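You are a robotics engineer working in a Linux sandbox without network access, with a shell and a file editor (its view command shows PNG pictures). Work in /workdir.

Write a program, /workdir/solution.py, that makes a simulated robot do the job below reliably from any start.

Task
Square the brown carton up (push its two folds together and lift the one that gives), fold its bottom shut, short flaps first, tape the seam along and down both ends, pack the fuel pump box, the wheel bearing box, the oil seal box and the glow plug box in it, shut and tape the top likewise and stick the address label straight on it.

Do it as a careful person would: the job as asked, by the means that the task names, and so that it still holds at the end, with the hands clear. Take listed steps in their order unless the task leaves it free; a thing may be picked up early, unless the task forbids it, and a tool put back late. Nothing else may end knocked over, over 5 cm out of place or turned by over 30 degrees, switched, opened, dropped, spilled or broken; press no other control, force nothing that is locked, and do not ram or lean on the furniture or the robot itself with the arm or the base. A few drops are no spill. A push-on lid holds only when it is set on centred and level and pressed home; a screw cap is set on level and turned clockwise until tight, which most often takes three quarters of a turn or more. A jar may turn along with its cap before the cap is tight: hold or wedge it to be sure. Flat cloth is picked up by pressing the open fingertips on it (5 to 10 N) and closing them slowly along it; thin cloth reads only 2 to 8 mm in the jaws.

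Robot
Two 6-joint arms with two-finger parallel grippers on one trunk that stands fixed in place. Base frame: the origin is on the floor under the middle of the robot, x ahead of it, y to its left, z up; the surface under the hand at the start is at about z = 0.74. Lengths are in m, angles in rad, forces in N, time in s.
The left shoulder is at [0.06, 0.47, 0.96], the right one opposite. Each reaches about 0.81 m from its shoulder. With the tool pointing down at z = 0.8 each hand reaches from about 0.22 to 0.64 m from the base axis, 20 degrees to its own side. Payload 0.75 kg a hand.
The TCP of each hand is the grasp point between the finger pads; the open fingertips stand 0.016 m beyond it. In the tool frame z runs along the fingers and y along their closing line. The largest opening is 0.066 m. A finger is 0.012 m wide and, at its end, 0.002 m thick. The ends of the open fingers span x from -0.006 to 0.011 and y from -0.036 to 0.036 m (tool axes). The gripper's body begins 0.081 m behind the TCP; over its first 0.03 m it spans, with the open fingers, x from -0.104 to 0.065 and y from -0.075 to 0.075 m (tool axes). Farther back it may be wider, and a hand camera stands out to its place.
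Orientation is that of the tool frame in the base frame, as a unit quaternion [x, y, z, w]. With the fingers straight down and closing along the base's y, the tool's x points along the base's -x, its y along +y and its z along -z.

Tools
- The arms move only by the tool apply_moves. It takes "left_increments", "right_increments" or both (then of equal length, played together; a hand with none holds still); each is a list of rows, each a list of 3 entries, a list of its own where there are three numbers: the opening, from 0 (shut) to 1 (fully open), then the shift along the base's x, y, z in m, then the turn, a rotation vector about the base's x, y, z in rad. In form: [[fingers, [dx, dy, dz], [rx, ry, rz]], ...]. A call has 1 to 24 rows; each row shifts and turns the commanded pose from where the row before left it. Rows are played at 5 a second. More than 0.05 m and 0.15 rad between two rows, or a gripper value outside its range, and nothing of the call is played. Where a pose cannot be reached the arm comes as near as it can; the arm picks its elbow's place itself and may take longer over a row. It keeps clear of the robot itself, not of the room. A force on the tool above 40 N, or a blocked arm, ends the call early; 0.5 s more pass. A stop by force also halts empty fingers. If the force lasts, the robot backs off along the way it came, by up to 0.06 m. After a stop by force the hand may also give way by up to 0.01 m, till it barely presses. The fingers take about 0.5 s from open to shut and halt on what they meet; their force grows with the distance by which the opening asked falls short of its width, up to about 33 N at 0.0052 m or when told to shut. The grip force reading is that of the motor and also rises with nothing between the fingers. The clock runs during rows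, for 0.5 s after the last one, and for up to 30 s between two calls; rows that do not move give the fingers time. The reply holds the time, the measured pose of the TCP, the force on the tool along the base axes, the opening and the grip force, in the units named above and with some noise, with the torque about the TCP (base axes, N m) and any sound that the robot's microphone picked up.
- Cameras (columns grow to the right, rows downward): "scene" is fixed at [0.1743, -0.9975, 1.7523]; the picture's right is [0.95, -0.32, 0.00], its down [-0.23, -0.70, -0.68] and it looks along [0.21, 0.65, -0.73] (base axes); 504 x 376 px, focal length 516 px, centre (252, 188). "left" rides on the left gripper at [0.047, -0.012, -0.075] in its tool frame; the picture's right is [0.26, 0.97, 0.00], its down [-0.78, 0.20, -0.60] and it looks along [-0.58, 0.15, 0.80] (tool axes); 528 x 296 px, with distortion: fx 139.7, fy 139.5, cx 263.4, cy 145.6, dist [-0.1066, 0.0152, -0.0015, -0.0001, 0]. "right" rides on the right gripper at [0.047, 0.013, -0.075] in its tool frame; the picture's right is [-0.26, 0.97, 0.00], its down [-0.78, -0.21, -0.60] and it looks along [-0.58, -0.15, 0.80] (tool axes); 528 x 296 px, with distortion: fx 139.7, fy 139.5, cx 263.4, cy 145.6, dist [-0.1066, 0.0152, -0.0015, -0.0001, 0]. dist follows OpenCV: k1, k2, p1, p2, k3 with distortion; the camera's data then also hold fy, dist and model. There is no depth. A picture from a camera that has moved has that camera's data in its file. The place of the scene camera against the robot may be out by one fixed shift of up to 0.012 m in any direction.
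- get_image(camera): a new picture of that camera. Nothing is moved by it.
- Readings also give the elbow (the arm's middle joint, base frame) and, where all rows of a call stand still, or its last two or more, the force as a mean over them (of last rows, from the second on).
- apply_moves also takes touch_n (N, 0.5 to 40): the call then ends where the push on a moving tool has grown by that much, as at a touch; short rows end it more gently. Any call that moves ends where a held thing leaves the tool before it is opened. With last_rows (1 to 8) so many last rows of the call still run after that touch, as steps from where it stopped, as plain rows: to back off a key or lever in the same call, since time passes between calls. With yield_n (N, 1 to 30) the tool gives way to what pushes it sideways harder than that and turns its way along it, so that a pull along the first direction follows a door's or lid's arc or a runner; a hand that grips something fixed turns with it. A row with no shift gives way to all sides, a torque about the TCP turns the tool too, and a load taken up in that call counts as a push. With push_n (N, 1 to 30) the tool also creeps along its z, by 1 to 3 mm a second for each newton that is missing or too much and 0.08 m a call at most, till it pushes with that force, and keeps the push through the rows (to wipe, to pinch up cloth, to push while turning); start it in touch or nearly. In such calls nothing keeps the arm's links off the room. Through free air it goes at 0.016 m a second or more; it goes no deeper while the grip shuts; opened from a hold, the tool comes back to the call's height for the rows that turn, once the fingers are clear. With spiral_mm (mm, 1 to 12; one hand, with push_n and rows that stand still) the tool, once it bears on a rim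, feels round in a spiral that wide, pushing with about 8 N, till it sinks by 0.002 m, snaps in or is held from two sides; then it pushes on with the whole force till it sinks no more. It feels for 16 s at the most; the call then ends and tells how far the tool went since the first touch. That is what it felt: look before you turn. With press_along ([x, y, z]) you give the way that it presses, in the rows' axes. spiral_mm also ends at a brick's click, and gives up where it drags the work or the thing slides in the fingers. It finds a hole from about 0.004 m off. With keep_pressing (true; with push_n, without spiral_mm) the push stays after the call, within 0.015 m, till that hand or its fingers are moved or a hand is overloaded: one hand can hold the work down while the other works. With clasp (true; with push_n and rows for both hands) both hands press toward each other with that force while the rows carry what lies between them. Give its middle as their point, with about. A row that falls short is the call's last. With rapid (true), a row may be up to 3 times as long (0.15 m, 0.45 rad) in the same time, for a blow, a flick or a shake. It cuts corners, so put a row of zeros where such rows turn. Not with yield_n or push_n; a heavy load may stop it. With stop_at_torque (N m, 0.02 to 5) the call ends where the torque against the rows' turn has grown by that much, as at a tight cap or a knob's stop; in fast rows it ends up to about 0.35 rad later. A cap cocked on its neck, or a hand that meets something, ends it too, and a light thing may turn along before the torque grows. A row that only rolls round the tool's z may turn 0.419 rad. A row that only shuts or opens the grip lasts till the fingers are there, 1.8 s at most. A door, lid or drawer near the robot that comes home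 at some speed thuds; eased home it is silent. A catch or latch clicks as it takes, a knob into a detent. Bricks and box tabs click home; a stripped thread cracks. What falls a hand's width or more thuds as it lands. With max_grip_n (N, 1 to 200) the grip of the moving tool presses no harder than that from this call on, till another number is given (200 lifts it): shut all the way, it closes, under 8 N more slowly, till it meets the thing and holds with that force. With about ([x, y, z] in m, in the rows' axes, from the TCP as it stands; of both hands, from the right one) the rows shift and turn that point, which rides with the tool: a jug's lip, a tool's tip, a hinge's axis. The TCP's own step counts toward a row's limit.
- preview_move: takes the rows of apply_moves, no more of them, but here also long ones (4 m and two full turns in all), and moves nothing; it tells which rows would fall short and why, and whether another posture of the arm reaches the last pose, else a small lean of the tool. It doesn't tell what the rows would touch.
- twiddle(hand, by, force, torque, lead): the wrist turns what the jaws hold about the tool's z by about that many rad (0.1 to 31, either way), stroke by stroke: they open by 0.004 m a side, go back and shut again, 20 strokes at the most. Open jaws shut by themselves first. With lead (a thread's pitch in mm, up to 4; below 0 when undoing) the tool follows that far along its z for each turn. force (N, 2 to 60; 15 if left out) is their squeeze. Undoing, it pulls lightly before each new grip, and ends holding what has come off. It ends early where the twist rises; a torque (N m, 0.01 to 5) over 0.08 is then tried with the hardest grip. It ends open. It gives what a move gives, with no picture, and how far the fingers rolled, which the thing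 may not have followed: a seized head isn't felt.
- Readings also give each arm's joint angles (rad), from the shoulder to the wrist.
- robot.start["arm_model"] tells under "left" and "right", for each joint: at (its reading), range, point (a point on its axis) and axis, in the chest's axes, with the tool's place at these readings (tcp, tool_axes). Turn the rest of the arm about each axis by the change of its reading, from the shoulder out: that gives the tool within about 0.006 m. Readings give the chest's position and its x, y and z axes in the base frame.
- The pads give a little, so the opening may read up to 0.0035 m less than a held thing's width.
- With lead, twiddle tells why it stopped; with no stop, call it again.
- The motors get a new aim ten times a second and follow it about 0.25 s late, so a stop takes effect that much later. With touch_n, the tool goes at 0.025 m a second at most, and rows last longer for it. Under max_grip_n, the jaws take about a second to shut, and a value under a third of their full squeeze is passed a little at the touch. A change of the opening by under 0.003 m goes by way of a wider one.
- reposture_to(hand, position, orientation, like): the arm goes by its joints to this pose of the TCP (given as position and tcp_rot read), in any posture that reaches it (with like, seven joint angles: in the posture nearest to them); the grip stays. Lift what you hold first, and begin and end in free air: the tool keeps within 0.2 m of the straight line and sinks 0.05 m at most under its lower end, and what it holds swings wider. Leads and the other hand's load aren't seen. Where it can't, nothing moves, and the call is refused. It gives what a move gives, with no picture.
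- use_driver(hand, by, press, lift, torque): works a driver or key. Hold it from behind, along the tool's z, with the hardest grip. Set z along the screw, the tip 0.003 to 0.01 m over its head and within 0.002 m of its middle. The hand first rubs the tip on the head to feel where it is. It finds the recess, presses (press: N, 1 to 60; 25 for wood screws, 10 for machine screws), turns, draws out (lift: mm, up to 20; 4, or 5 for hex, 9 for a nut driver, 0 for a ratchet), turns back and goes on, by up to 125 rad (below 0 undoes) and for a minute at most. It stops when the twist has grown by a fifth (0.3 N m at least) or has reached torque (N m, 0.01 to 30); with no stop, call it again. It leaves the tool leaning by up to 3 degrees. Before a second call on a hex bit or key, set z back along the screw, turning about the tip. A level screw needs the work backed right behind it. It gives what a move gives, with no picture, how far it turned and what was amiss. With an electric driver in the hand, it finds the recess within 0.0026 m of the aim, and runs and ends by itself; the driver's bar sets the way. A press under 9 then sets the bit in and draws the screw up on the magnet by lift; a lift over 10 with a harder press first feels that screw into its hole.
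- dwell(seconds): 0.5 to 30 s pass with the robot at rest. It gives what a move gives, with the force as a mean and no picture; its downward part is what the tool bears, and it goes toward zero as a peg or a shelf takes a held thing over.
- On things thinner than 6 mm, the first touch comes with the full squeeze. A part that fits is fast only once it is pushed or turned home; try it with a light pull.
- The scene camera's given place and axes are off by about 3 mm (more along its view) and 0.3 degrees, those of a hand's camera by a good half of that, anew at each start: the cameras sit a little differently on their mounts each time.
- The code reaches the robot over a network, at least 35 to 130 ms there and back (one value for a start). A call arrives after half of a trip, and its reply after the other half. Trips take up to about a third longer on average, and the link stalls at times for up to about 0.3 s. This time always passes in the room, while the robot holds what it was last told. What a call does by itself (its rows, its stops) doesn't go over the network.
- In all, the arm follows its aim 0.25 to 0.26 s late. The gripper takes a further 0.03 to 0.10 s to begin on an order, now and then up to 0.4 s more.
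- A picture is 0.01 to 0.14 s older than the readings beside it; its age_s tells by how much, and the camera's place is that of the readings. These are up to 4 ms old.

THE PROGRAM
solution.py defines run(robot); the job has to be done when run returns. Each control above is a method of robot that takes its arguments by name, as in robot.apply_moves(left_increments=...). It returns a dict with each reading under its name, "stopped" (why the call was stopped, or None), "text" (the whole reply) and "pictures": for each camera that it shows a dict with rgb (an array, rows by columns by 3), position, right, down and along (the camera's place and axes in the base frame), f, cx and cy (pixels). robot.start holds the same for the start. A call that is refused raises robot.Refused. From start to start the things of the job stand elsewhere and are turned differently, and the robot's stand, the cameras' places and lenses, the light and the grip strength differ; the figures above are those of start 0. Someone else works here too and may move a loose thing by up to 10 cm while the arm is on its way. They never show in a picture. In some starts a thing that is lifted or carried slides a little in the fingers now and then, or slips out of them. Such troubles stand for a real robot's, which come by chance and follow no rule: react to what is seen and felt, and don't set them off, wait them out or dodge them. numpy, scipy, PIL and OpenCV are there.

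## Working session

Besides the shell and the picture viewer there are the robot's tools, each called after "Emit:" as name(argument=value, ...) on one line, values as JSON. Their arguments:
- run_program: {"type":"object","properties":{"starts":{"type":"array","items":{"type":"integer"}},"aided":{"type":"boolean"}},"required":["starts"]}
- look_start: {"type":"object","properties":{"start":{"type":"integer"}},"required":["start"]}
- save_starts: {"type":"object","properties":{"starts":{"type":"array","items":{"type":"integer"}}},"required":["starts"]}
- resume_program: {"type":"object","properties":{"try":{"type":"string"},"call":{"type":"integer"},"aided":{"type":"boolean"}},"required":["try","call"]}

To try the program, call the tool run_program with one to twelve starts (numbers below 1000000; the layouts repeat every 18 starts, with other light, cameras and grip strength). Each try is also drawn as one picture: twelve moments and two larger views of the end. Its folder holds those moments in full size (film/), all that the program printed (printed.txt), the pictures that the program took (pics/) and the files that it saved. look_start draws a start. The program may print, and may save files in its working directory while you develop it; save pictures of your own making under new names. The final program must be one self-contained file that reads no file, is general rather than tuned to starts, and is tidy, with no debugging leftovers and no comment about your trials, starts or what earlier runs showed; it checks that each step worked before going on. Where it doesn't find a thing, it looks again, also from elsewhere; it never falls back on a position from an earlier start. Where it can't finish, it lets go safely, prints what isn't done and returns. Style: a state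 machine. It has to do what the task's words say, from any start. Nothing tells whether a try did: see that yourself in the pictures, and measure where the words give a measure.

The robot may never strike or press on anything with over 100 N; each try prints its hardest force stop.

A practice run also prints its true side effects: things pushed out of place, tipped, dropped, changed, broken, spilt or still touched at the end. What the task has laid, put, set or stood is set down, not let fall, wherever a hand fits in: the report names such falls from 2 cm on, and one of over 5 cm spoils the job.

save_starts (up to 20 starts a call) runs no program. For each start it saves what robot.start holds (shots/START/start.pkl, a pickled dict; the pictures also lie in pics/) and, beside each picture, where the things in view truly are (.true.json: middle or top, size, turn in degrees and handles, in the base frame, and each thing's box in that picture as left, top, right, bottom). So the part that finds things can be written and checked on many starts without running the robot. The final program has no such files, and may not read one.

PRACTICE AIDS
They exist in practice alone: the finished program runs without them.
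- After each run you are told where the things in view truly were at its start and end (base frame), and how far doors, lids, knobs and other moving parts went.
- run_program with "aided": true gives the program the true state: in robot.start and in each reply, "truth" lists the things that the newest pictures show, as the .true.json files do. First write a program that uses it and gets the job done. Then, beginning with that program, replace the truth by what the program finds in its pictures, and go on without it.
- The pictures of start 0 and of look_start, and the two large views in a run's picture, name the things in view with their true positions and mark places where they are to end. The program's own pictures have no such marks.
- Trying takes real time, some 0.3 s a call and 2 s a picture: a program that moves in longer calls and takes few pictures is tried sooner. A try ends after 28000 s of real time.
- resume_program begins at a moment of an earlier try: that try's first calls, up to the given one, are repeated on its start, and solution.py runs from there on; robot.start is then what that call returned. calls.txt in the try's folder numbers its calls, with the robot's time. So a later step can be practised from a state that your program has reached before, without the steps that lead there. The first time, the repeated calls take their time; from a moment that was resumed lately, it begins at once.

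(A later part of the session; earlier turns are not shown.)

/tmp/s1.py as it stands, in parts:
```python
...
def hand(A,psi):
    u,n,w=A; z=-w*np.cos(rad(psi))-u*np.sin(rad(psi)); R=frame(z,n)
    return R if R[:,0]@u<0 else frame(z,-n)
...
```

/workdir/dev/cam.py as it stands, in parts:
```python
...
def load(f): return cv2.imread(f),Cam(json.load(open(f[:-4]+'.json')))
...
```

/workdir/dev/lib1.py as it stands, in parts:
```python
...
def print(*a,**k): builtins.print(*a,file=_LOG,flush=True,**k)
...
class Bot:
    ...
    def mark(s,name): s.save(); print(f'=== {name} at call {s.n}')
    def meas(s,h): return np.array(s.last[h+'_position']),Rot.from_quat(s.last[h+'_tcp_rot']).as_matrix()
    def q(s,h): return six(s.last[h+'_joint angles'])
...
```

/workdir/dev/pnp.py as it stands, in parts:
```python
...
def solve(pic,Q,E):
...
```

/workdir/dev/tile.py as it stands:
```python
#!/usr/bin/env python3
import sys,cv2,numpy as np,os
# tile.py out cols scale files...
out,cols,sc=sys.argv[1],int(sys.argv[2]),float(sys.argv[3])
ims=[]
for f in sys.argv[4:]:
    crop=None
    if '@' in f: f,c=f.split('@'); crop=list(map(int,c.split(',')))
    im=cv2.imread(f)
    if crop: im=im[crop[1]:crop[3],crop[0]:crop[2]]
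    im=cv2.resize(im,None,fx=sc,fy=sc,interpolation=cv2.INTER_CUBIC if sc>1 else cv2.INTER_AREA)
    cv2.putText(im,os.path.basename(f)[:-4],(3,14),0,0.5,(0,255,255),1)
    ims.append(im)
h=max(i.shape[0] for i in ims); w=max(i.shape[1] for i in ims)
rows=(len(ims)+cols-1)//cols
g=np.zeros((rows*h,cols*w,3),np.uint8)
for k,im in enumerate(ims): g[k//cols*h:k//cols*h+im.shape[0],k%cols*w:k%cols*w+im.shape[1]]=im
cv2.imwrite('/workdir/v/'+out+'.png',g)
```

```bash
cd /workdir; ls runs/041_start1/pics | head -40 | tr '\n' ' '; echo; ls runs/048_start1/pics | tr '\n' ' '; echo; ls runs/039_start1/pics | tr '\n' ' '; echo;  ls runs/050_start4/pics | grep png | tr '\n' ' '; cat runs/050_start1/solution.py | tail -25
```

```text
225_scene.json 225_scene.png 237_scene.json 237_scene.png 239_scene.json 239_scene.png 241_scene.json 241_scene.png 244_scene.json 244_scene.png 250_scene.json 250_scene.png 251_left.json 251_left.png 
324_scene.json 324_scene.png 327_scene.json 327_scene.png 328_left.json 328_left.png 331_scene.json 331_scene.png 332_left.json 332_left.png 
168_scene.json 168_scene.png 178_scene.json 178_scene.png 180_scene.json 180_scene.png 182_scene.json 182_scene.png 185_scene.json 185_scene.png 196_scene.json 196_scene.png 198_scene.json 198_scene.png 200_scene.json 200_scene.png 203_scene.json 203_scene.png 
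000_left.png 000_right.png 000_scene.png 001_scene.png 004_left.png 007_left.png 009_left.png 011_left.png 013_left.png 016_left.png 018_left.png 021_left.png 023_left.png 026_left.png 028_left.png 032_right.png 034_right.png 036_right.png 038_right.png 041_right.png 043_right.png 045_right.png 048_right.png 050_right.png 053_right.png 055_right.png             r+=list((c.wall(n)[0] if end is None else c.flap(n,end,FLAP/2))-t['centre'])
        return r
    best=min((least_squares(res,np.r_[parts[0][2]['centre'],rv(R0)]) for R0 in ([old[1]] if old else [])+[np.column_stack([-Y,Z,-X]),np.column_stack([-Y,X,Z])]),key=lambda r:r.cost)
    c=Carton(best.x[:3],mat(best.x[3:]),th,fl); b.ctx['c']=(c.o,c.R,th,fl); b.save()
    print(f"   TRUTH {tag} #{b.n} o{mm(c.o)} u{fm(c.R[:,0],2)} az{deg(np.arctan2(c.R[1,0],c.R[0,0])):.0f} w{fm(c.R[:,2],2)} th={th:.1f} "+' '.join(f'{n[0]}{e[0]}={a:.0f}' for (n,e),a in sorted(fl.items()) if abs(a)>0.7)+f' [{len(parts)} {np.abs(best.fun).max()*1000:.0f}]')
    return c
def axes(al,inc):
    u=hdir(al); ax=hdir(al+90); w=-ax*np.cos(rad(inc))+Z*np.sin(rad(inc)); return np.column_stack([u,np.cross(w,u),w])
def flaphand(A,psi,cam=-1):
    u,n,w=A.T; z=-w*np.cos(rad(psi))-u*np.sin(rad(psi)); R=frame(z,n)
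    return R if R[:,0]@u*cam>0 else frame(z,-n)
def azim(v): return deg(np.arctan2(v[1],v[0]))
def run(robot):
    b=Bot(robot); b.quiet=True
    b.pic('scene')
    L=[((0.33,0.14,0.98),(0,0,0)),((0.36,0.14,0.90),(0,0,0)),((0.36,0.14,1.0),(0,0,0)),((0.33,0.05,0.95),(-40,20,0)),((0.36,0.08,0.92),(-60,45,0)),((0.36,0.08,0.96),(-60,45,0)),((0.33,0.12,0.95),(-60,65,0)),
       ((0.33,0.12,0.95),(-70,62,90)),((0.33,0.12,0.95),(-70,62,-90)),((0.33,0.16,0.92),(-20,60,0)),((0.30,0.16,0.95),(-20,30,0))]
    Rr=[((0.35,-0.05,0.98),(0,0,0)),((0.36,-0.05,0.90),(0,0,0)),((0.36,-0.05,1.0),(0,0,0)),((0.36,-0.10,0.95),(40,20,0)),((0.36,-0.1,0.92),(60,45,0)),((0.36,-0.1,0.96),(60,45,0)),((0.33,-0.12,0.95),(60,70,0)),
       ((0.33,-0.12,0.95),(60,55,90)),((0.33,-0.12,0.95),(60,55,-90)),((0.38,-0.16,0.95),(90,0,0)),((0.38,-0.16,0.95),(0,30,0))]
    b.goto('right',[(V(0.35,-0.4,1.02),tool(0,0))])
    for p,t in L:
        b.goto('left',[(V(*p),tool(*t))]); b.pic('left')
    b.goto('left',[(V(0.25,0.40,1.02),tool(0,0))])
    for p,t in Rr:
        b.goto('right',[(V(*p),tool(*t))]); b.pic('right')
```

```bash
cd /workdir; rm -f v/a.png; python3 dev/tile.py a 3 1.2 runs/039_start1/pics/185_scene.png runs/041_start1/pics/244_scene.png runs/048_start1/pics/331_scene.png runs/048_start1/pics/332_left.png runs/050_start4/pics/011_left.png runs/050_start14/pics/041_right.png runs/050_start4/pics/053_right.png runs/050_start14/pics/004_left.png runs/050_start4/pics/032_right.png
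```

```text
[ WARN:0@0.052] global loadsave.cpp:275 findDecoder imread_('runs/050_start14/pics/041_right.png'): can't open/read file: check file path/integrity
Traceback (most recent call last):
  File "/workdir/dev/tile.py", line 11, in <module>
    im=cv2.resize(im,None,fx=sc,fy=sc,interpolation=cv2.INTER_CUBIC if sc>1 else cv2.INTER_AREA)
cv2.error: OpenCV(4.12.0) /io/opencv/modules/imgproc/src/resize.cpp:4208: error: (-215:Assertion failed) !ssize.empty() in function 'resize'
```

View /workdir/v/a.png

```text
The path /workdir/v/a.png does not exist. Please provide a valid path.
```

```bash
cd /workdir; rm -f v/a.png; python3 dev/tile.py a 3 1.1 runs/039_start1/pics/185_scene.png runs/041_start1/pics/244_scene.png runs/048_start1/pics/331_scene.png runs/048_start1/pics/332_left.png runs/050_start4/pics/011_left.png $(ls runs/050_start14/pics/*right.png | sed -n 6p) runs/050_start4/pics/053_right.png $(ls runs/050_start14/pics/*left.png | sed -n 2p) runs/050_start4/pics/032_right.png
```

```text
(no output)
```

View /workdir/v/a.png

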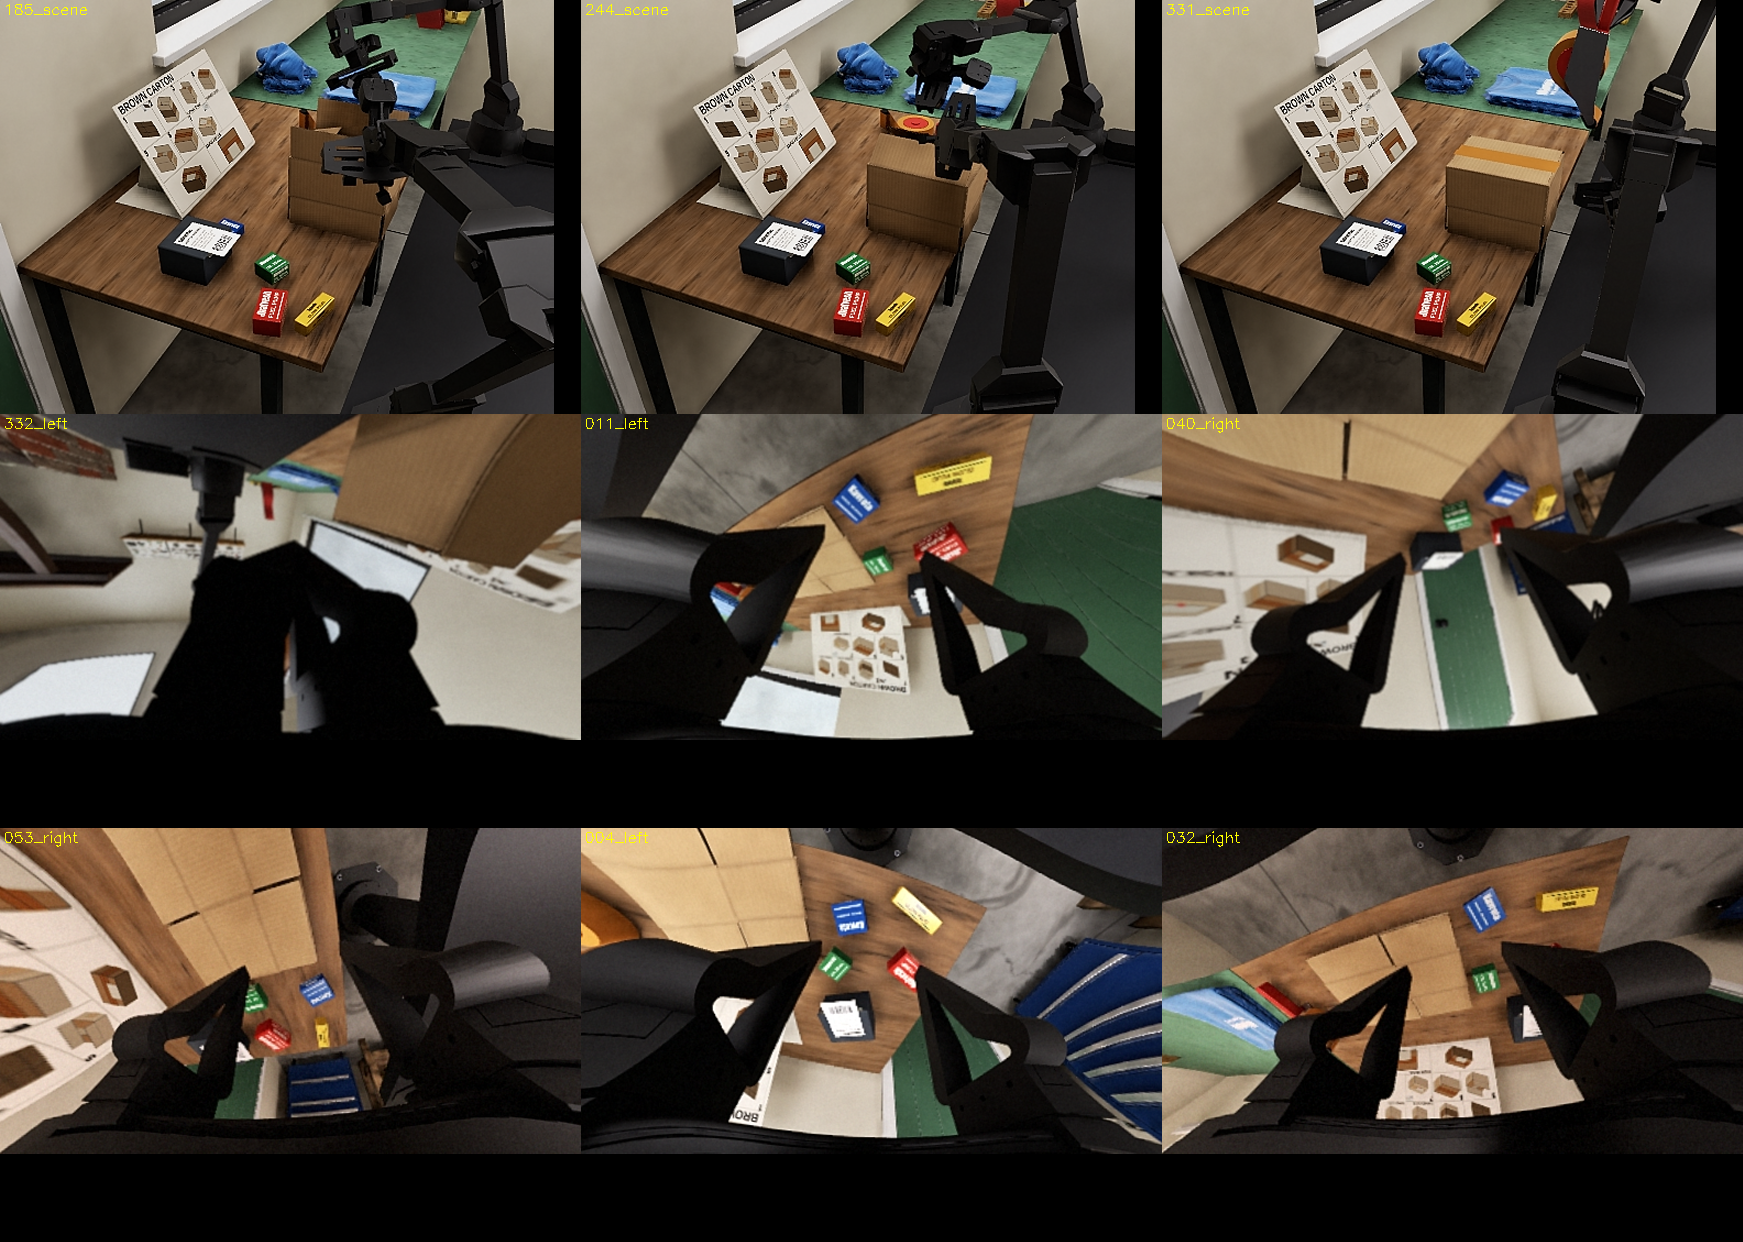

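```bash
mkdir -p /workdir/src; cd /workdir/src
cat > 10_geometry.py <<'E'
"""Sets up, packs, tapes and labels a carton with two arms.

The program is a state machine (class Job, at the end). It rests on three layers: a model
of the arms, a fit of simple shapes to the edges in the pictures, and moves that make up
for the arms' sag and friction. Lengths are in m, forces in N, and named angles in degrees.
"""
import re
from functools import lru_cache

import cv2
import numpy as np
from scipy.spatial.transform import Rotation

# ---------------------------------------------------------------- geometry

X, Y, Z = np.eye(3)
FLAT = np.array([1.0, 1.0, 0.0])
rad, deg, norm, inv = np.radians, np.degrees, np.linalg.norm, np.linalg.inv


def vec(*values):
    return np.array(values, float)


def unit(v):
    return np.asarray(v, float) / norm(v)


def wrap(angle, period=360.0):
    return (angle + period / 2) % period - period / 2


def heading(angle):
    return vec(np.cos(rad(angle)), np.sin(rad(angle)), 0)


def azimuth(v):
    return deg(np.arctan2(v[1], v[0]))


def spin(rotvec):
    return cv2.Rodrigues(np.asarray(rotvec, float))[0]


def rotvec(matrix):
    return Rotation.from_matrix(matrix).as_rotvec()


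def yawed(angle):
    return spin(Z * rad(angle))


def pose(place=(0, 0, 0), axes=np.eye(3)):
    matrix = np.eye(4)
    matrix[:3, :3], matrix[:3, 3] = axes, place
    return matrix


def place(frame):
    return frame[:3, 3].copy()


def axes(frame):
    return frame[:3, :3].copy()


def shifted(frame, shift):
    return pose(place(frame) + shift, axes(frame))


def turned(frame, turn, centre):
    """The frame after a turn (a matrix) about a point."""
    return pose(centre + turn @ (place(frame) - centre), turn @ axes(frame))


def apply(frame, points):
    return np.asarray(points, float) @ frame[:3, :3].T + frame[:3, 3]


def difference(start, end):
    """Shift and rotation vector that lead from one frame to another."""
    return place(end) - place(start), rotvec(axes(end) @ axes(start).T)


def between(start, end, step, turn):
    """Evenly spaced frames that lead to the end, the start left out."""
    shift, swing = difference(start, end)
    count = int(np.ceil(max(norm(shift) / step, norm(swing) / turn, 1e-9)))
    return [pose(place(start) + shift * k / count, spin(swing * k / count) @ axes(start))
            for k in range(1, count + 1)]


def pointing(fingers, closing):
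    """Tool axes from the direction of the fingers and, roughly, their closing line."""
    z = unit(fingers)
    y = unit(closing - z * (closing @ z))
    return np.column_stack([np.cross(y, z), y, z])


def leaning(toward, tilt, roll=0.0):
    """Tool axes with the fingers swung out of the vertical toward an azimuth."""
    return yawed(toward) @ spin(-Y * rad(tilt)) @ np.diag([-1.0, 1, -1]) @ yawed(roll)


def facing(tool, camera_side):
    """The same grip, rolled by half a turn if that brings the camera to the given side."""
    return tool if tool[:, 0] @ camera_side > 0 else tool @ yawed(180)


E
cat > 20_kinematics.py <<'E'
# ---------------------------------------------------------------- the arms' model

SIDES = {"left": -1.0, "right": 1.0}
SHOULDERS = {"left": vec(0.06, 0.47, 0.96), "right": vec(0.06, -0.47, 0.96)}
UPPER_ARM, CRANK, FOREARM, HAND = np.hypot(0.3, 0.06), np.arctan2(0.06, 0.3), 0.3, 0.2
LIMITS = np.array([[-3.054, -1.815, 0.035, -3.054, -1.832, -3.054],
                   [3.054, 1.221, 3.106, 3.054, 2.199, 3.054]])
OPENING, FINGERTIP = 0.066, 0.016


def chain(side, q):
    """The tool's frame, with a point on each joint's axis and that axis."""
    sign, frame, points, lines = SIDES[side], np.eye(3), [SHOULDERS[side]] * 2, []
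    for joint, line in enumerate((Z * sign, Y, Y, Z * sign, Y, Z * sign)):
        lines.append(frame @ line)
        frame = frame @ spin(line * q[joint])
        if joint == 1:
            points.append(points[0] + frame @ vec(0.06, 0, 0.3))
        elif joint == 2:
            points += [points[2] + frame[:, 2] * FOREARM] * 3
    return pose(points[3] + frame[:, 2] * HAND, frame), np.array(points), np.array(lines)


def forward(side, q):
    return chain(side, q)[0]


def postures(side, tool):
    """The joint angles that give a tool frame, limits aside: none, or one for each wrist."""
    sign, wrist = SIDES[side], place(tool) - tool[:3, 2] * HAND - SHOULDERS[side]
    cosine = (wrist @ wrist - UPPER_ARM ** 2 - FOREARM ** 2) / (2 * UPPER_ARM * FOREARM)
    if abs(cosine) > 1:
        return []
    swing, bend = np.arctan2(wrist[1], wrist[0]), np.arccos(cosine)
    lean = (np.arctan2(norm(wrist[:2]), wrist[2])
            - np.arctan2(FOREARM * np.sin(bend), UPPER_ARM + FOREARM * cosine))
    m = (spin(Z * swing) @ spin(Y * (lean + bend))).T @ axes(tool)
    return [vec(sign * swing, lean - CRANK, bend + CRANK, sign * np.arctan2(k * m[1, 2], k * m[0, 2]),
                k * np.arccos(np.clip(m[2, 2], -1, 1)), sign * np.arctan2(k * m[2, 1], -k * m[2, 0]))
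            for k in (1, -1)]


def posture_near(side, tool, q):
    found = [q + wrap(other - q, 2 * np.pi) for other in postures(side, tool)]
    return min(found, key=lambda other: np.abs(other - q).sum(), default=None)


def leeway(q):
    """How far a posture is from the joint limits and from a straight wrist or elbow."""
    return min((q - LIMITS[0]).min(), (LIMITS[1] - q).min(), abs(q[4]), q[2] - CRANK)


def leeway_along(side, q, frames):
    """The least leeway on straight moves through the frames; below 0 where they fail."""
    least, last = leeway(q), forward(side, q)
    for frame in frames:
        for step in between(last, frame, 0.03, 0.1):
            q = posture_near(side, step, q)
            if q is None or least < 0:
                return -1.0
            least = min(least, leeway(q))
        last = frame
    return least


def body(side, q, width):
    """Balls (x, y, z, radius) that cover the arm and its hand."""
    tool, points, _ = chain(side, q)
    balls = [(0, y, -0.096, 0.03) for y in np.linspace(-0.055, 0.055, 5)]
    balls += [(0.05, 0, -0.085, 0.025), (-0.045, 0, -0.12, 0.028), (-0.085, 0, -0.125, 0.033),
              (0, 0, -0.14, 0.038), (0, 0, -0.2, 0.045)]
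    for z, radius in ((0.011, 0.005), (0.002, 0.007), (-0.01, 0.009), (-0.025, 0.012),
                      (-0.043, 0.016), (-0.065, 0.02)):
        balls += [(0, k * (width / 2 + radius * 0.8), z, radius) for k in (1, -1)]
    balls = np.array(balls)
    balls[:, :3] = apply(tool, balls[:, :3])
    links = np.vstack([np.linspace(points[1], points[2], 8), np.linspace(points[2], points[3], 8)])
    return np.vstack([np.column_stack([links, np.full(len(links), 0.04)]), balls])


E
cat > 30_vision.py <<'E'
# ---------------------------------------------------------------- fitting shapes to pictures

class Unknown:
    """Numbers to be estimated, with what is believed of them beforehand."""

    def __init__(self, value, spread=0.0):
        self.x = np.array(value, float)
        self.believe(spread)

    def believe(self, spread):
        self.mean, self.spread = self.x.copy(), np.broadcast_to(spread, self.x.shape).astype(float)


@lru_cache
def pixel_rays(lens, width, height):
    """Unit rays, in the camera's axes, of every second pixel."""
    fx, fy, cx, cy, k1, k2 = lens[:6]
    x, y = np.meshgrid((np.arange(0, width, 2) + 0.5 - cx) / fx, (np.arange(0, height, 2) + 0.5 - cy) / fy)
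    true, seen = np.linspace(0, 3, 300), np.hypot(x, y) + 1e-9
    scale = np.interp(seen, true * (1 + k1 * true ** 2 + k2 * true ** 4), true) / seen
    rays = np.dstack([x * scale, y * scale, np.ones_like(x)])
    return (rays / norm(rays, axis=2, keepdims=True)).astype(np.float32)


class Shot:
    """One picture. Its camera's frame follows the calibration."""

    def __init__(self, picture, mount, balls, arm=None):
        self.rgb = np.asarray(picture["rgb"], np.uint8)
        self.size = vec(*self.rgb.shape[1::-1])
        self.given = pose(picture["position"], np.column_stack([picture[k] for k in ("right", "down", "along")]))
        self.lens = (picture["f"], picture.get("fy", picture["f"]), picture["cx"], picture["cy"],
                     *picture.get("dist", [0] * 5)[:4])
        self.mount, self.side = mount, arm and arm.side
        self.unknowns = [mount]
        if arm:
            self.q, self.offsets, self.play = arm.read_q, arm.offsets, Unknown(np.zeros(6), JOINT_PLAY)
            self.given = inv(forward(arm.side, self.q)) @ self.given
            self.unknowns += [self.offsets, self.play]
        image = self.rgb.astype(np.float32)
        self.smooth = cv2.GaussianBlur(image, (0, 0), 0.6)
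        self.level = cv2.GaussianBlur(image.mean(2), (0, 0), 2.5) + 25
        self.hsv = cv2.cvtColor(self.smooth / 255, cv2.COLOR_RGB2HSV)
        self.robot = self.robot_depth(balls)

    def frame(self):
        frame = self.given @ pose(self.mount.x[:3], spin(self.mount.x[3:]))
        return forward(self.side, self.q + self.offsets.x + self.play.x) @ frame if self.side else frame

    def pixels(self, local):
        """Pixels of points that are given in the camera's axes."""
        fx, fy, cx, cy, k1, k2, p1, p2 = self.lens
        depth = np.maximum(local[..., 2], 1e-4)
        x, y = local[..., 0] / depth, local[..., 1] / depth
        r2 = np.minimum(x * x + y * y, 30)
        gain = 1 + k1 * r2 + k2 * r2 * r2
        return np.stack([(x * gain + 2 * p1 * x * y + p2 * (r2 + 2 * x * x)) * fx + cx,
                         (y * gain + 2 * p2 * x * y + p1 * (r2 + 2 * y * y)) * fy + cy], -1)

    def project(self, points):
        return self.pixels(apply(inv(self.frame()), points))

    @staticmethod
    def sample(image, pixels):
        grid = np.asarray(pixels, np.float32).reshape(-1, pixels.shape[-2], 2)
        values = cv2.remap(image, grid, None, cv2.INTER_LINEAR, borderMode=cv2.BORDER_REPLICATE)
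        return values.reshape(pixels.shape[:-1] + image.shape[2:])

    def robot_depth(self, balls):
        """For each pixel, how far away the robot is if that is what it shows."""
        rays = pixel_rays(self.lens, *self.size)
        depth = np.full(rays.shape[:2], 9.0, np.float32)
        for centre, radius in zip(apply(inv(self.frame()), balls[:, :3]), balls[:, 3]):
            distance = norm(centre)
            if distance > radius * 1.05:
                cone = min(np.arcsin(radius / distance) * 1.5 + 0.03, 1.5)
                hit = rays @ (centre / distance).astype(np.float32) > np.cos(cone)
                depth[hit] = np.minimum(depth[hit], distance)
        depth = cv2.resize(depth, self.rgb.shape[1::-1], interpolation=cv2.INTER_NEAREST)
        colourful = np.ptp(self.smooth, axis=2) > 24
        grey = ((self.hsv[..., 2] < 0.45) & ~colourful).astype(np.uint8)
        grey = cv2.dilate(cv2.morphologyEx(grey, cv2.MORPH_OPEN, np.ones((3, 3))), np.ones((7, 7)))
        return np.where(grey > 0, depth, np.float32(9))

    def shows(self, local, pixels):
        """Whether points lie in the picture and in front of the robot."""
        inside = (pixels > 2).all(-1) & (pixels < self.size - 3).all(-1) & (local[..., 2] > 0.015)
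        return inside & (self.sample(self.robot, pixels) > norm(local, axis=-1))

    def colour(self, name):
        """From 0 to 1, how well each pixel matches a named colour."""
        match = 1.0
        for channel, (low, high, soft) in enumerate(COLOURS[name]):
            off = self.hsv[..., channel] - (low + high) / 2
            off = wrap(off) if channel == 0 else off
            match = match * np.clip(((high - low) / 2 - np.abs(off)) / soft + 0.5, 0, 1)
        return match.astype(np.float32)

    def look_at(self, image, points):
        """An image's values at points of the room, and which of the points can be seen."""
        local = apply(inv(self.frame()), points)
        pixels = self.pixels(local)
        return self.sample(image, pixels), self.shows(local, pixels)


JOINT_PLAY = rad(vec(0.15, 0.15, 0.2, 0.5, 0.5, 0.5))
ANY_HUE = (-400, 400, 1)
COLOURS = {"red": ((-15, 12, 5), (0.45, 2, 0.15), (0.2, 2, 0.1)),
           "orange": ((20, 40, 4), (0.72, 2, 0.08), (0.45, 2, 0.15)),
           "yellow": ((43, 65, 4), (0.4, 2, 0.15), (0.4, 2, 0.15)),
           "green": ((90, 170, 15), (0.25, 2, 0.12), (0.12, 2, 0.08)),
           "blue": ((200, 245, 10), (0.45, 2, 0.15), (0.18, 2, 0.1)),
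           "tan": ((28, 46, 4), (0.2, 0.68, 0.08), (0.5, 2, 0.2)),
           "brown": ((12, 46, 5), (0.3, 0.85, 0.1), (0.15, 2, 0.1)),
           "white": (ANY_HUE, (-1, 0.2, 0.08), (0.6, 2, 0.15)),
           "dark": (ANY_HUE, (-1, 2, 0.1), (-1, 0.33, 0.12))}


def hidden(eye, points, faces):
    """Which points lie behind one of the faces (each a corner and two sides)."""
    corner, a, b = faces[:, 0], faces[:, 1], faces[:, 2]
    normal, rays = np.cross(a, b), points - eye
    depth = ((corner - eye) * normal).sum(1) / (rays @ normal.T + 1e-15)
    behind = (depth > 0) & (depth < 1 - 0.004 / norm(rays, axis=1, keepdims=True))
    for dual in (np.cross(b, normal), np.cross(normal, a)):
        dual = dual / (normal * normal).sum(1, keepdims=True)
        share = ((eye - corner) * dual).sum(1) + depth * (rays @ dual.T)
        behind &= (share > 0) & (share < 1)
    return behind.any(1)


def slopes(function, unknowns, free):
    """The derivatives of a function by all free numbers; it depends on the given unknowns only."""
    value = function()
    result = np.zeros((len(free),) + value.shape)
    for row, (unknown, index) in enumerate(free):
        if unknown in unknowns:
            unknown.x[index] += 1e-5
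            result[row] = (function() - value) / 1e-5
            unknown.x[index] -= 1e-5
    return value, result


class Evidence:
    """The contrast across each visible piece of edge, and how the free numbers move that piece.

    Steps of the free numbers are counted in units of their spread."""
    PITCH = 0.5

    def __init__(self, things, shots, unknowns, reach, others=()):
        self.free = [(u, i) for u in unknowns for i in np.flatnonzero(u.spread)]
        self.spread = vec(*[u.spread[i] for u, i in self.free])
        self.start = vec(*[u.x[i] - u.mean[i] for u, i in self.free]) / self.spread
        self.offsets = np.arange(-reach, reach + 0.01, self.PITCH)
        shapes = [slopes(thing.edges, [thing], self.free) for thing in things]
        edges, motion = np.concatenate([s[0] for s in shapes]), np.concatenate([s[1] for s in shapes], 1)
        faces = np.concatenate([thing.faces() for thing in (*things, *others)])
        parts = [self.measure(shot, edges, motion, faces) for shot in shots]
        self.shot = np.repeat(np.arange(len(shots)), [len(part[0]) for part in parts])
        self.edge, self.pixels, self.slope, self.contrast = (np.concatenate(p) for p in zip(*parts))
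        self.slope *= self.spread

    def measure(self, shot, edges, motion, faces):
        view, swing = slopes(lambda: inv(shot.frame()), shot.unknowns, self.free)
        share = np.linspace(0, 1, 61)[1::2]
        points = edges[:, None, 0] + share[:, None] * (edges[:, None, 1] - edges[:, None, 0])
        local = apply(view, points)
        pixels = shot.pixels(local)
        run = np.cumsum(norm(np.gradient(pixels, axis=1), axis=2), 1) / 3.5 + 0.5
        edge, at = np.nonzero((np.diff(np.floor(run), axis=1, prepend=0) > 0) & shot.shows(local, pixels))
        seen = ~hidden(place(shot.frame()), points[edge, at], faces)
        edge, at = edge[seen], at[seen]
        points, local, pixels = points[edge, at], local[edge, at], pixels[edge, at]
        if not len(edge):
            return edge, pixels, np.zeros((0, len(self.free))), np.zeros((0, len(self.offsets)))
        lens = np.stack([shot.pixels(local + d * 1e-5) - pixels for d in (X, Y, Z)], -1) / 1e-5
        along = np.einsum("nij,nj->ni", lens, (edges[edge, 1] - edges[edge, 0]) @ axes(view).T)
        along /= norm(along, axis=1, keepdims=True) + 1e-12
        across = along[:, ::-1] * [-1, 1]
        weight = share[at, None]
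        moves = (motion[:, edge, 0] * (1 - weight) + motion[:, edge, 1] * weight) @ axes(view).T
        moves += np.einsum("fij,nj->fni", swing[:, :3, :3], points) + swing[:, None, :3, 3]
        slope = np.einsum("ni,nij,fnj->nf", across, lens, moves, optimize=True)
        steps = np.arange(self.offsets[0] - 1, self.offsets[-1] + 1.01, self.PITCH)
        line = pixels[:, None] + across[:, None] * steps[:, None]
        profile = sum(shot.sample(shot.smooth, line + along[:, None] * k) for k in (-3, -1, 1, 3)) / 4
        change, line = profile[:, 4:] - profile[:, :-4], line[:, 2:-2]
        tint = change - change.mean(2, keepdims=True)
        contrast = (norm(change, axis=2) + 2 * norm(tint, axis=2)) / shot.sample(shot.level, line)
        around = cv2.blur(contrast, (15, 1), borderType=cv2.BORDER_REFLECT)
        contrast = contrast ** 2 / (contrast ** 2 + (0.08 + 1.2 * around) ** 2)
        return edge, pixels, slope, np.where(shot.shows(local[:, None], line), contrast, 0.2)

    def score(self, steps, contrast):
        index = np.rint(steps @ self.slope.T / self.PITCH).astype(int) + len(self.offsets) // 2
        values = contrast[np.arange(len(contrast)), np.clip(index, 0, len(self.offsets) - 1)]
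        return values.sum(1) - 1.5 * ((self.start + steps) ** 2).sum(1)

    def search(self, width):
        """The best step that a random search finds."""
        random, count = np.random.default_rng(0), len(self.free)
        contrast = cv2.GaussianBlur(cv2.dilate(self.contrast, np.ones((1, 3))), (7, 1), 1.5)
        contrast[:, [0, -1]] = 0.15
        steps = random.normal(size=(3000, count)) * width * random.random((3000, 1)) ** 0.5
        steps[0] = 0
        for _ in range(14):
            best = steps[np.argsort(-self.score(steps, contrast))[:25]]
            noise = random.normal(size=(600, count)) * width * 0.05 ** random.random((600, 1))
            noise *= random.random((600, count)) < random.uniform(0.1, 0.8, (600, 1))
            steps = np.vstack([best, np.repeat(best, 24, 0) + noise])
        return best[0]

    def polish(self, step):
        """The step that lays the edges on the nearest ridges of contrast."""
        ridges = self.contrast ** 4
        for blur in np.geomspace(1.5, 0.7, 10):
            near = ridges * np.exp(-0.5 * ((self.offsets - (self.slope @ step)[:, None]) / blur) ** 2)
            total = near.sum(1) + 1e-9
            weighted = self.slope.T * (0.5 * total / (total + 0.1))
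            step = np.linalg.solve(weighted @ self.slope + np.eye(len(step)),
                                   weighted @ (near @ self.offsets / total) - self.start)
        return step

    def take(self, step):
        for (unknown, index), change in zip(self.free, step * self.spread):
            unknown.x[index] += change

    def support(self):
        """For each piece of edge, the contrast right at it."""
        return self.contrast[:, np.abs(self.offsets) < 0.9].max(1)


def fit(things, shots, unknowns, reaches=(16, 8), others=()):
    """Adjusts the unknowns till the things' edges lie on those in the pictures."""
    for stage, reach in enumerate((*reaches, 5)):
        evidence = Evidence(things, shots, unknowns, reach, others)
        if len(evidence.edge):
            step = evidence.search(0.4 ** stage) if stage < len(reaches) else np.zeros(len(evidence.free))
            evidence.take(evidence.polish(step))
    return Evidence(things, shots, [], 5, others)


E
cat > 40_things.py <<'E'
# ---------------------------------------------------------------- the things of the job

BENCH = 0.74
BOXES = {"fuel pump box": ("red", (0.085, 0.052, 0.04)),
         "wheel bearing box": ("blue", (0.056, 0.056, 0.024)),
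         "oil seal box": ("green", (0.052, 0.052, 0.032)),
         "glow plug box": ("yellow", (0.095, 0.028, 0.028))}


def block_faces(frame, size):
    sides = (axes(frame) * size).T
    corner = place(frame) - sides.sum(0) / 2
    return np.array([(corner + sides[i] * k, sides[i - 1], sides[i - 2]) for i in range(3) for k in (0, 1)])


def block_edges(frame, size):
    sides = (axes(frame) * size).T
    corner = place(frame) - sides.sum(0) / 2
    return np.array([corner + sides[i - 1] * j + sides[i - 2] * k + np.outer((0, 1), sides[i])
                     for i in range(3) for j in (0, 1) for k in (0, 1)])


def outline(corners):
    return np.stack([corners, np.roll(corners, -1, 0)], 1)


def circle(centre, radius, count=14):
    return outline(np.array([centre + heading(360 * k / count) * radius for k in range(count)]))


class Thing(Unknown):
    """Something that stands on a level surface: its numbers are x, y and its turn."""
    turns = 360

    def __init__(self, colour, parts, floor=BENCH):
        super().__init__(np.zeros(3))
        self.colour, self.parts, self.floor = colour, parts, floor

    def frame(self):
        return pose((*self.x[:2], self.floor), yawed(self.x[2]))

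    def blocks(self):
        """Frames and sizes of blocks that cover the thing."""
        return [(self.frame() @ pose(centre), vec(*size)) for centre, size in self.parts]

    def edges(self):
        return np.concatenate([block_edges(*block) for block in self.blocks()])

    def faces(self):
        return np.concatenate([block_faces(*block) for block in self.blocks()])


class Box(Thing):
    def __init__(self, colour, size):
        super().__init__(colour, [((0, 0, size[2] / 2), size)])
        self.size = vec(*size)
        self.turns = 90 if size[0] == size[1] else 180


E
cd /workdir; cat > /tmp/t1.py <<'E'
import glob,json,pickle,sys
exec(''.join(open(f).read() for f in sorted(glob.glob('/workdir/src/[1-4]*.py'))))
class FA: pass
def six(q): return np.array(q)[[0,1,3,4,5,6]]
def mkshot(cam,pic,rd,mount,arms):
    for s,a in arms.items(): a.read_q=six(rd[s+'_joint angles'])
    balls=np.vstack([body(s,a.read_q+a.offsets.x,rd[s+'_gripper_width']) for s,a in arms.items()])
    return Shot(pic,mount[cam],balls,arms.get(cam))
def rig():
    arms={}
    for s in SIDES: a=FA(); a.side=s; a.offsets=Unknown(np.zeros(6),rad(1.5)); arms[s]=a
    return {c:Unknown(np.zeros(6)) for c in('scene','left','right')},arms
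if __name__=='__main__':
  ims=[]
  for k in range(18):
    st=pickle.load(open(f'/workdir/shots/{k}/start.pkl','rb')); mount,arms=rig()
    th={}
    for g in glob.glob(f'/workdir/shots/{k}/pics/*.true.json'):
        t=json.load(open(g)); t=t.get('things',t)
        for x in t: th[x['name']]=x
    sh=mkshot('scene',st['pictures']['scene'],st,mount,arms)
    out=f'{k:2d} '
    def hsv(P):
        v,ok=sh.look_at(sh.hsv,np.array(P)); v=v[ok]
        return '-' if not len(v) else '%3.0f %.2f %.2f'%(np.median(wrap(v[:,0]-120)+120),np.median(v[:,1]),np.median(v[:,2]))
    c=np.array(th['brown carton back wall']['centre']) if 'brown carton back wall' in th else None
    if c is not None: out+='cart '+hsv([c+vec(a,b,0) for a in np.linspace(-.04,.04,5) for b in np.linspace(-.04,.04,5)])
    out+=' wood '+hsv([vec(a,b,.74) for a in np.linspace(.32,.6,9) for b in (-0.47,-0.03,0.0)])
    if 'red tape gun' in th:
        g=th['red tape gun']; F=pose(g['centre'],yawed(g['yaw'])); out+=' roll '+hsv(apply(F,circle(vec(.043,.008,.027),.047)[:,0]))
    if 'glow plug box' in th:
        g=th['glow plug box']; F=pose(g['centre'],yawed(g['yaw'])); out+=' yel '+hsv(apply(F,[(a,0,0) for a in np.linspace(-.04,.04,9)]))
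    if 'address label' in th:
        g=th['address label']; F=pose(g['centre'],yawed(g['yaw'])); out+=' lab '+hsv(apply(F,[(a,b,0) for a in np.linspace(-.03,.03,5) for b in np.linspace(-.04,.04,5)]))
    print(out)
    if k in(1,12,14):
        for c in ('scene','left','right'):
            s=mkshot(c,st['pictures'][c],st,mount,arms); im=s.rgb[...,::-1].copy(); im[s.robot<5,0]=160; cv2.imwrite(f'/tmp/m{k}_{c}.png',im)
E
python3 /tmp/t1.py; python3 dev/tile.py a 3 0.9 /tmp/m1_*.png /tmp/m12_*.png /tmp/m14_*.png
```

```text
 0 cart  34 0.41 0.81 wood  27 0.47 0.53 yel  53 0.63 0.94 lab 236 0.00 0.98
 1 cart  35 0.43 0.75 wood  27 0.58 0.42 roll - yel  47 0.58 0.80 lab  29 0.03 0.79
 2 cart  36 0.45 0.73 wood  29 0.53 0.53 yel  36 0.90 0.37 lab  82 0.03 0.89
 3 cart  30 0.51 0.78 wood  25 0.57 0.56 yel  34 0.93 0.42 lab  25 0.11 0.91
 4 cart  36 0.42 0.76 wood  28 0.52 0.48 yel  47 0.69 0.78 lab 200 0.03 0.87
 5 cart  35 0.42 0.71 wood  34 0.49 0.48 yel  40 0.83 0.59 lab 194 0.03 0.97
 6 cart  32 0.43 0.78 wood  26 0.53 0.53 yel  39 0.83 0.55 lab  25 0.05 0.85
 7 cart  35 0.42 0.72 wood  33 0.47 0.71 yel  51 0.63 0.80 lab 195 0.03 0.84
 8 cart  33 0.42 0.76 wood  32 0.44 0.72 yel  39 0.86 0.58 lab  61 0.01 0.85
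 9 cart  33 0.44 0.73 wood  27 0.57 0.47 yel  47 0.74 0.87 lab  30 0.04 0.91
10 cart  34 0.42 0.83 wood  27 0.51 0.54 yel  51 0.61 0.93 lab  52 0.01 0.95
11 cart  35 0.42 0.72 wood  30 0.51 0.56 yel  38 0.80 0.54 lab 194 0.02 0.98
12 cart  35 0.45 0.70 wood  28 0.55 0.46 yel  48 0.75 0.84 lab  78 0.01 0.80
13 cart  33 0.45 0.89 wood  28 0.52 0.69 yel  53 0.64 0.93 lab  38 0.00 0.99
14 cart  31 0.49 0.76 wood  26 0.57 0.54 yel  36 0.89 0.49 lab  23 0.07 0.99
15 cart  32 0.48 0.70 wood  27 0.56 0.52 yel  47 0.70 0.85 lab  29 0.07 0.89
16 cart  38 0.35 0.73 wood  36 0.37 0.71 yel  52 0.66 0.74 lab -
17 cart  33 0.45 0.82 wood  27 0.54 0.60 yel  48 0.69 0.84 lab  28 0.01 0.95
```

View /workdir/v/a.png

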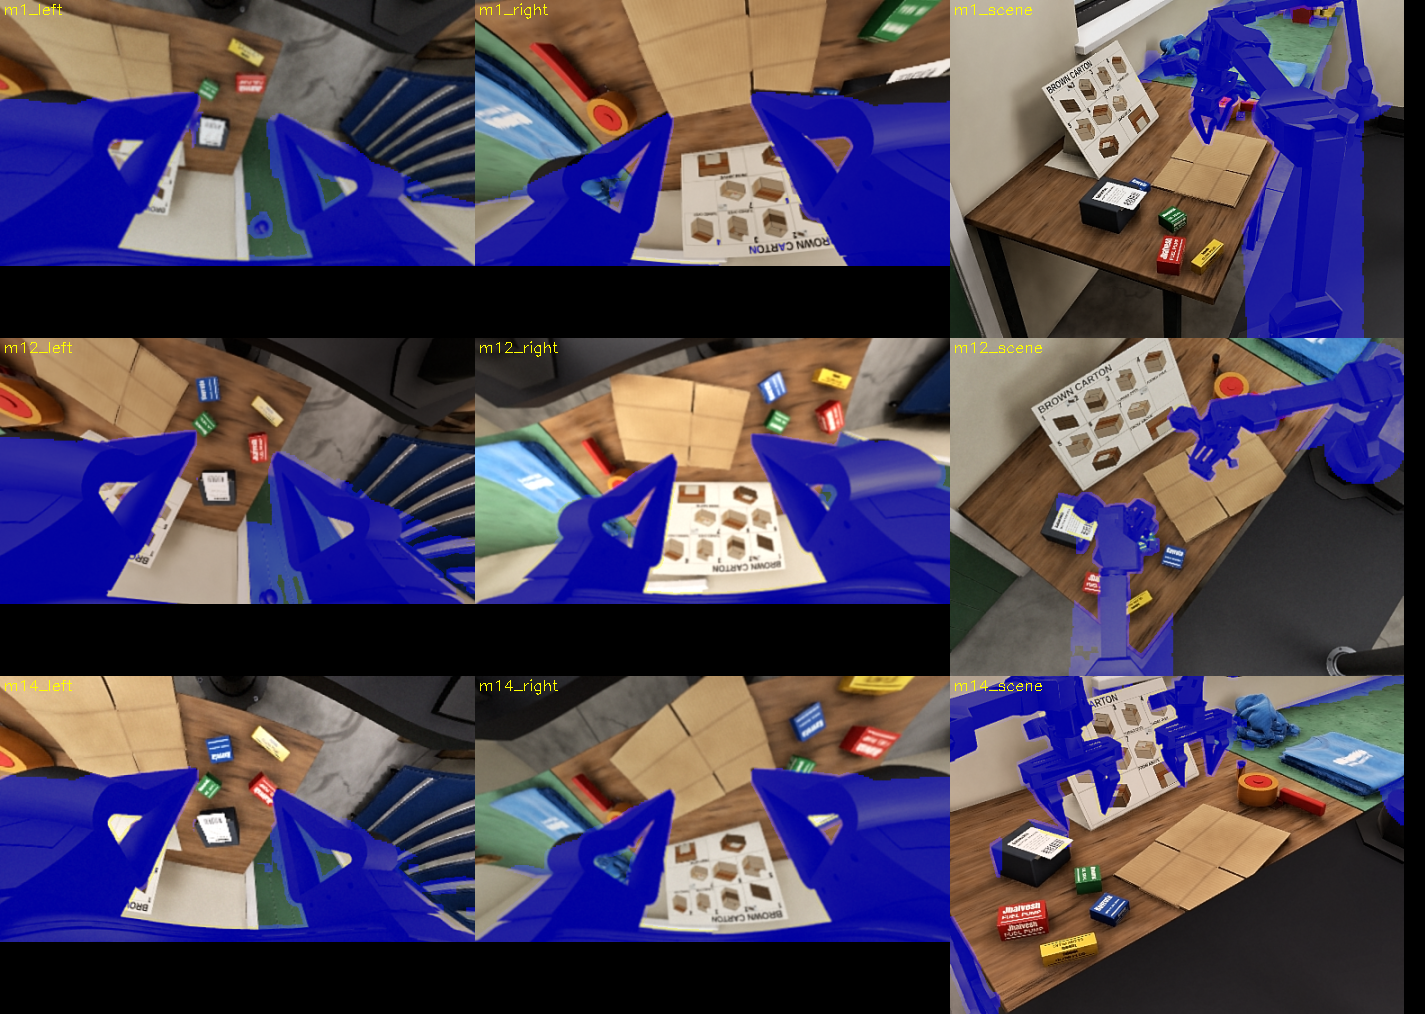

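```bash
cd /workdir; cat > /tmp/t2.py <<'E'
import glob,pickle
exec(''.join(open(f).read() for f in sorted(glob.glob('/workdir/src/[1-2]*.py'))))
def six(q): return np.array(q)[[0,1,3,4,5,6]]
D=[];seen=set()
for f in sorted(glob.glob('/workdir/runs/0[2-5]*/states.pkl')):
    H=pickle.load(open(f,'rb')); prev={}
    for n,cmd,grip,ctx,last in H:
        for h in SIDES:
            q=six(last[h+'_joint angles']); key=(h,last['time_s'],tuple(q))
            p=prev.get(h); prev[h]=q
            if key in seen or p is None or np.abs(q-p).max()<0.003 or last.get('stopped'): continue
            seen.add(key)
            qc=posture_near(h,pose(*cmd[h]),q)
            if qc is None or abs(q[4])<0.4: continue
            T,P,L=chain(h,q); F=np.array(last[h+'_contact_force']); M=np.array(last[h+'_torque'])
            tau=(L*(np.cross(place(T)-P,F)+M)).sum(1)
            g=lambda pt,n:(L*np.cross(pt-P,-Z)).sum(1)*(np.arange(6)<n)
            D.append((q-qc,tau,g(P[2],2),g(P[3],3),g(place(T),6),np.clip((q-p)/0.01,-1,1),f))
print(len(D)); E,tau,g1,g2,g3,s=[np.array([d[i] for d in D]) for i in range(6)]
from scipy.optimize import least_squares
for j in range(6):
    A=np.column_stack([tau[:,j],g1[:,j],g2[:,j],g3[:,j],s[:,j]])
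    r=least_squares(lambda x:np.r_[A@x-E[:,j],x*1e-4],np.zeros(5),loss='cauchy',f_scale=0.003)
    print(j,'k=%.1f'%(1/r.x[0]),'N at elbow,wrist,tcp',np.round(r.x[1:4]/r.x[0],2),'fric deg %.2f'%deg(r.x[4]),'res deg %.2f'%deg(np.median(np.abs(r.fun[:-5]))),'tau sd %.2f'%tau[:,j].std())
E
python3 /tmp/t2.py; grep -h "NOTE" runs/0[3-5]*/log.txt | cut -c1-130 | sed 's/[0-9.-]\+/N/g' | sort | uniq -c | sort -rn | head -20
```

```text
488
0 k=116.1 N at elbow,wrist,tcp [-0.  0.  0.] fric deg -0.29 res deg 0.19 tau sd 0.67
1 k=250.3 N at elbow,wrist,tcp [4.89 4.73 3.59] fric deg -0.50 res deg 0.18 tau sd 2.02
2 k=240.6 N at elbow,wrist,tcp [-0.    3.15  2.96] fric deg -0.33 res deg 0.13 tau sd 1.50
3 k=74.9 N at elbow,wrist,tcp [ 0.   -0.    3.67] fric deg -0.19 res deg 0.15 tau sd 0.37
4 k=229.5 N at elbow,wrist,tcp [-0.    0.    6.26] fric deg -0.19 res deg 0.15 tau sd 0.64
5 k=30.9 N at elbow,wrist,tcp [0. 0. 0.] fric deg -0.23 res deg 0.19 tau sd 0.13
      4       NOTE heard: rip
      3       NOTE right hand out of reach, approached as far as the arm can: row N (row N: joint N at its end (N is at the shoulder); sho
      2       NOTE stops so far: N, the hardest at N N
      2       NOTE heard: snap
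      2       NOTE heard: rip, rip
      1       NOTE stopped in row N (right hand): the force on the tool passed its limit at N N (the readings are from after the stop); t
      1       NOTE left hand out of reach, approached as far as the arm can: row N (row N: the arm is stretched; short by N m and N 
      1       NOTE left hand out of reach, approached as far as the arm can: row N (row N: joint N at its end (N is at the shoulder); shor
      1       NOTE heard: rip, rip, rip
```

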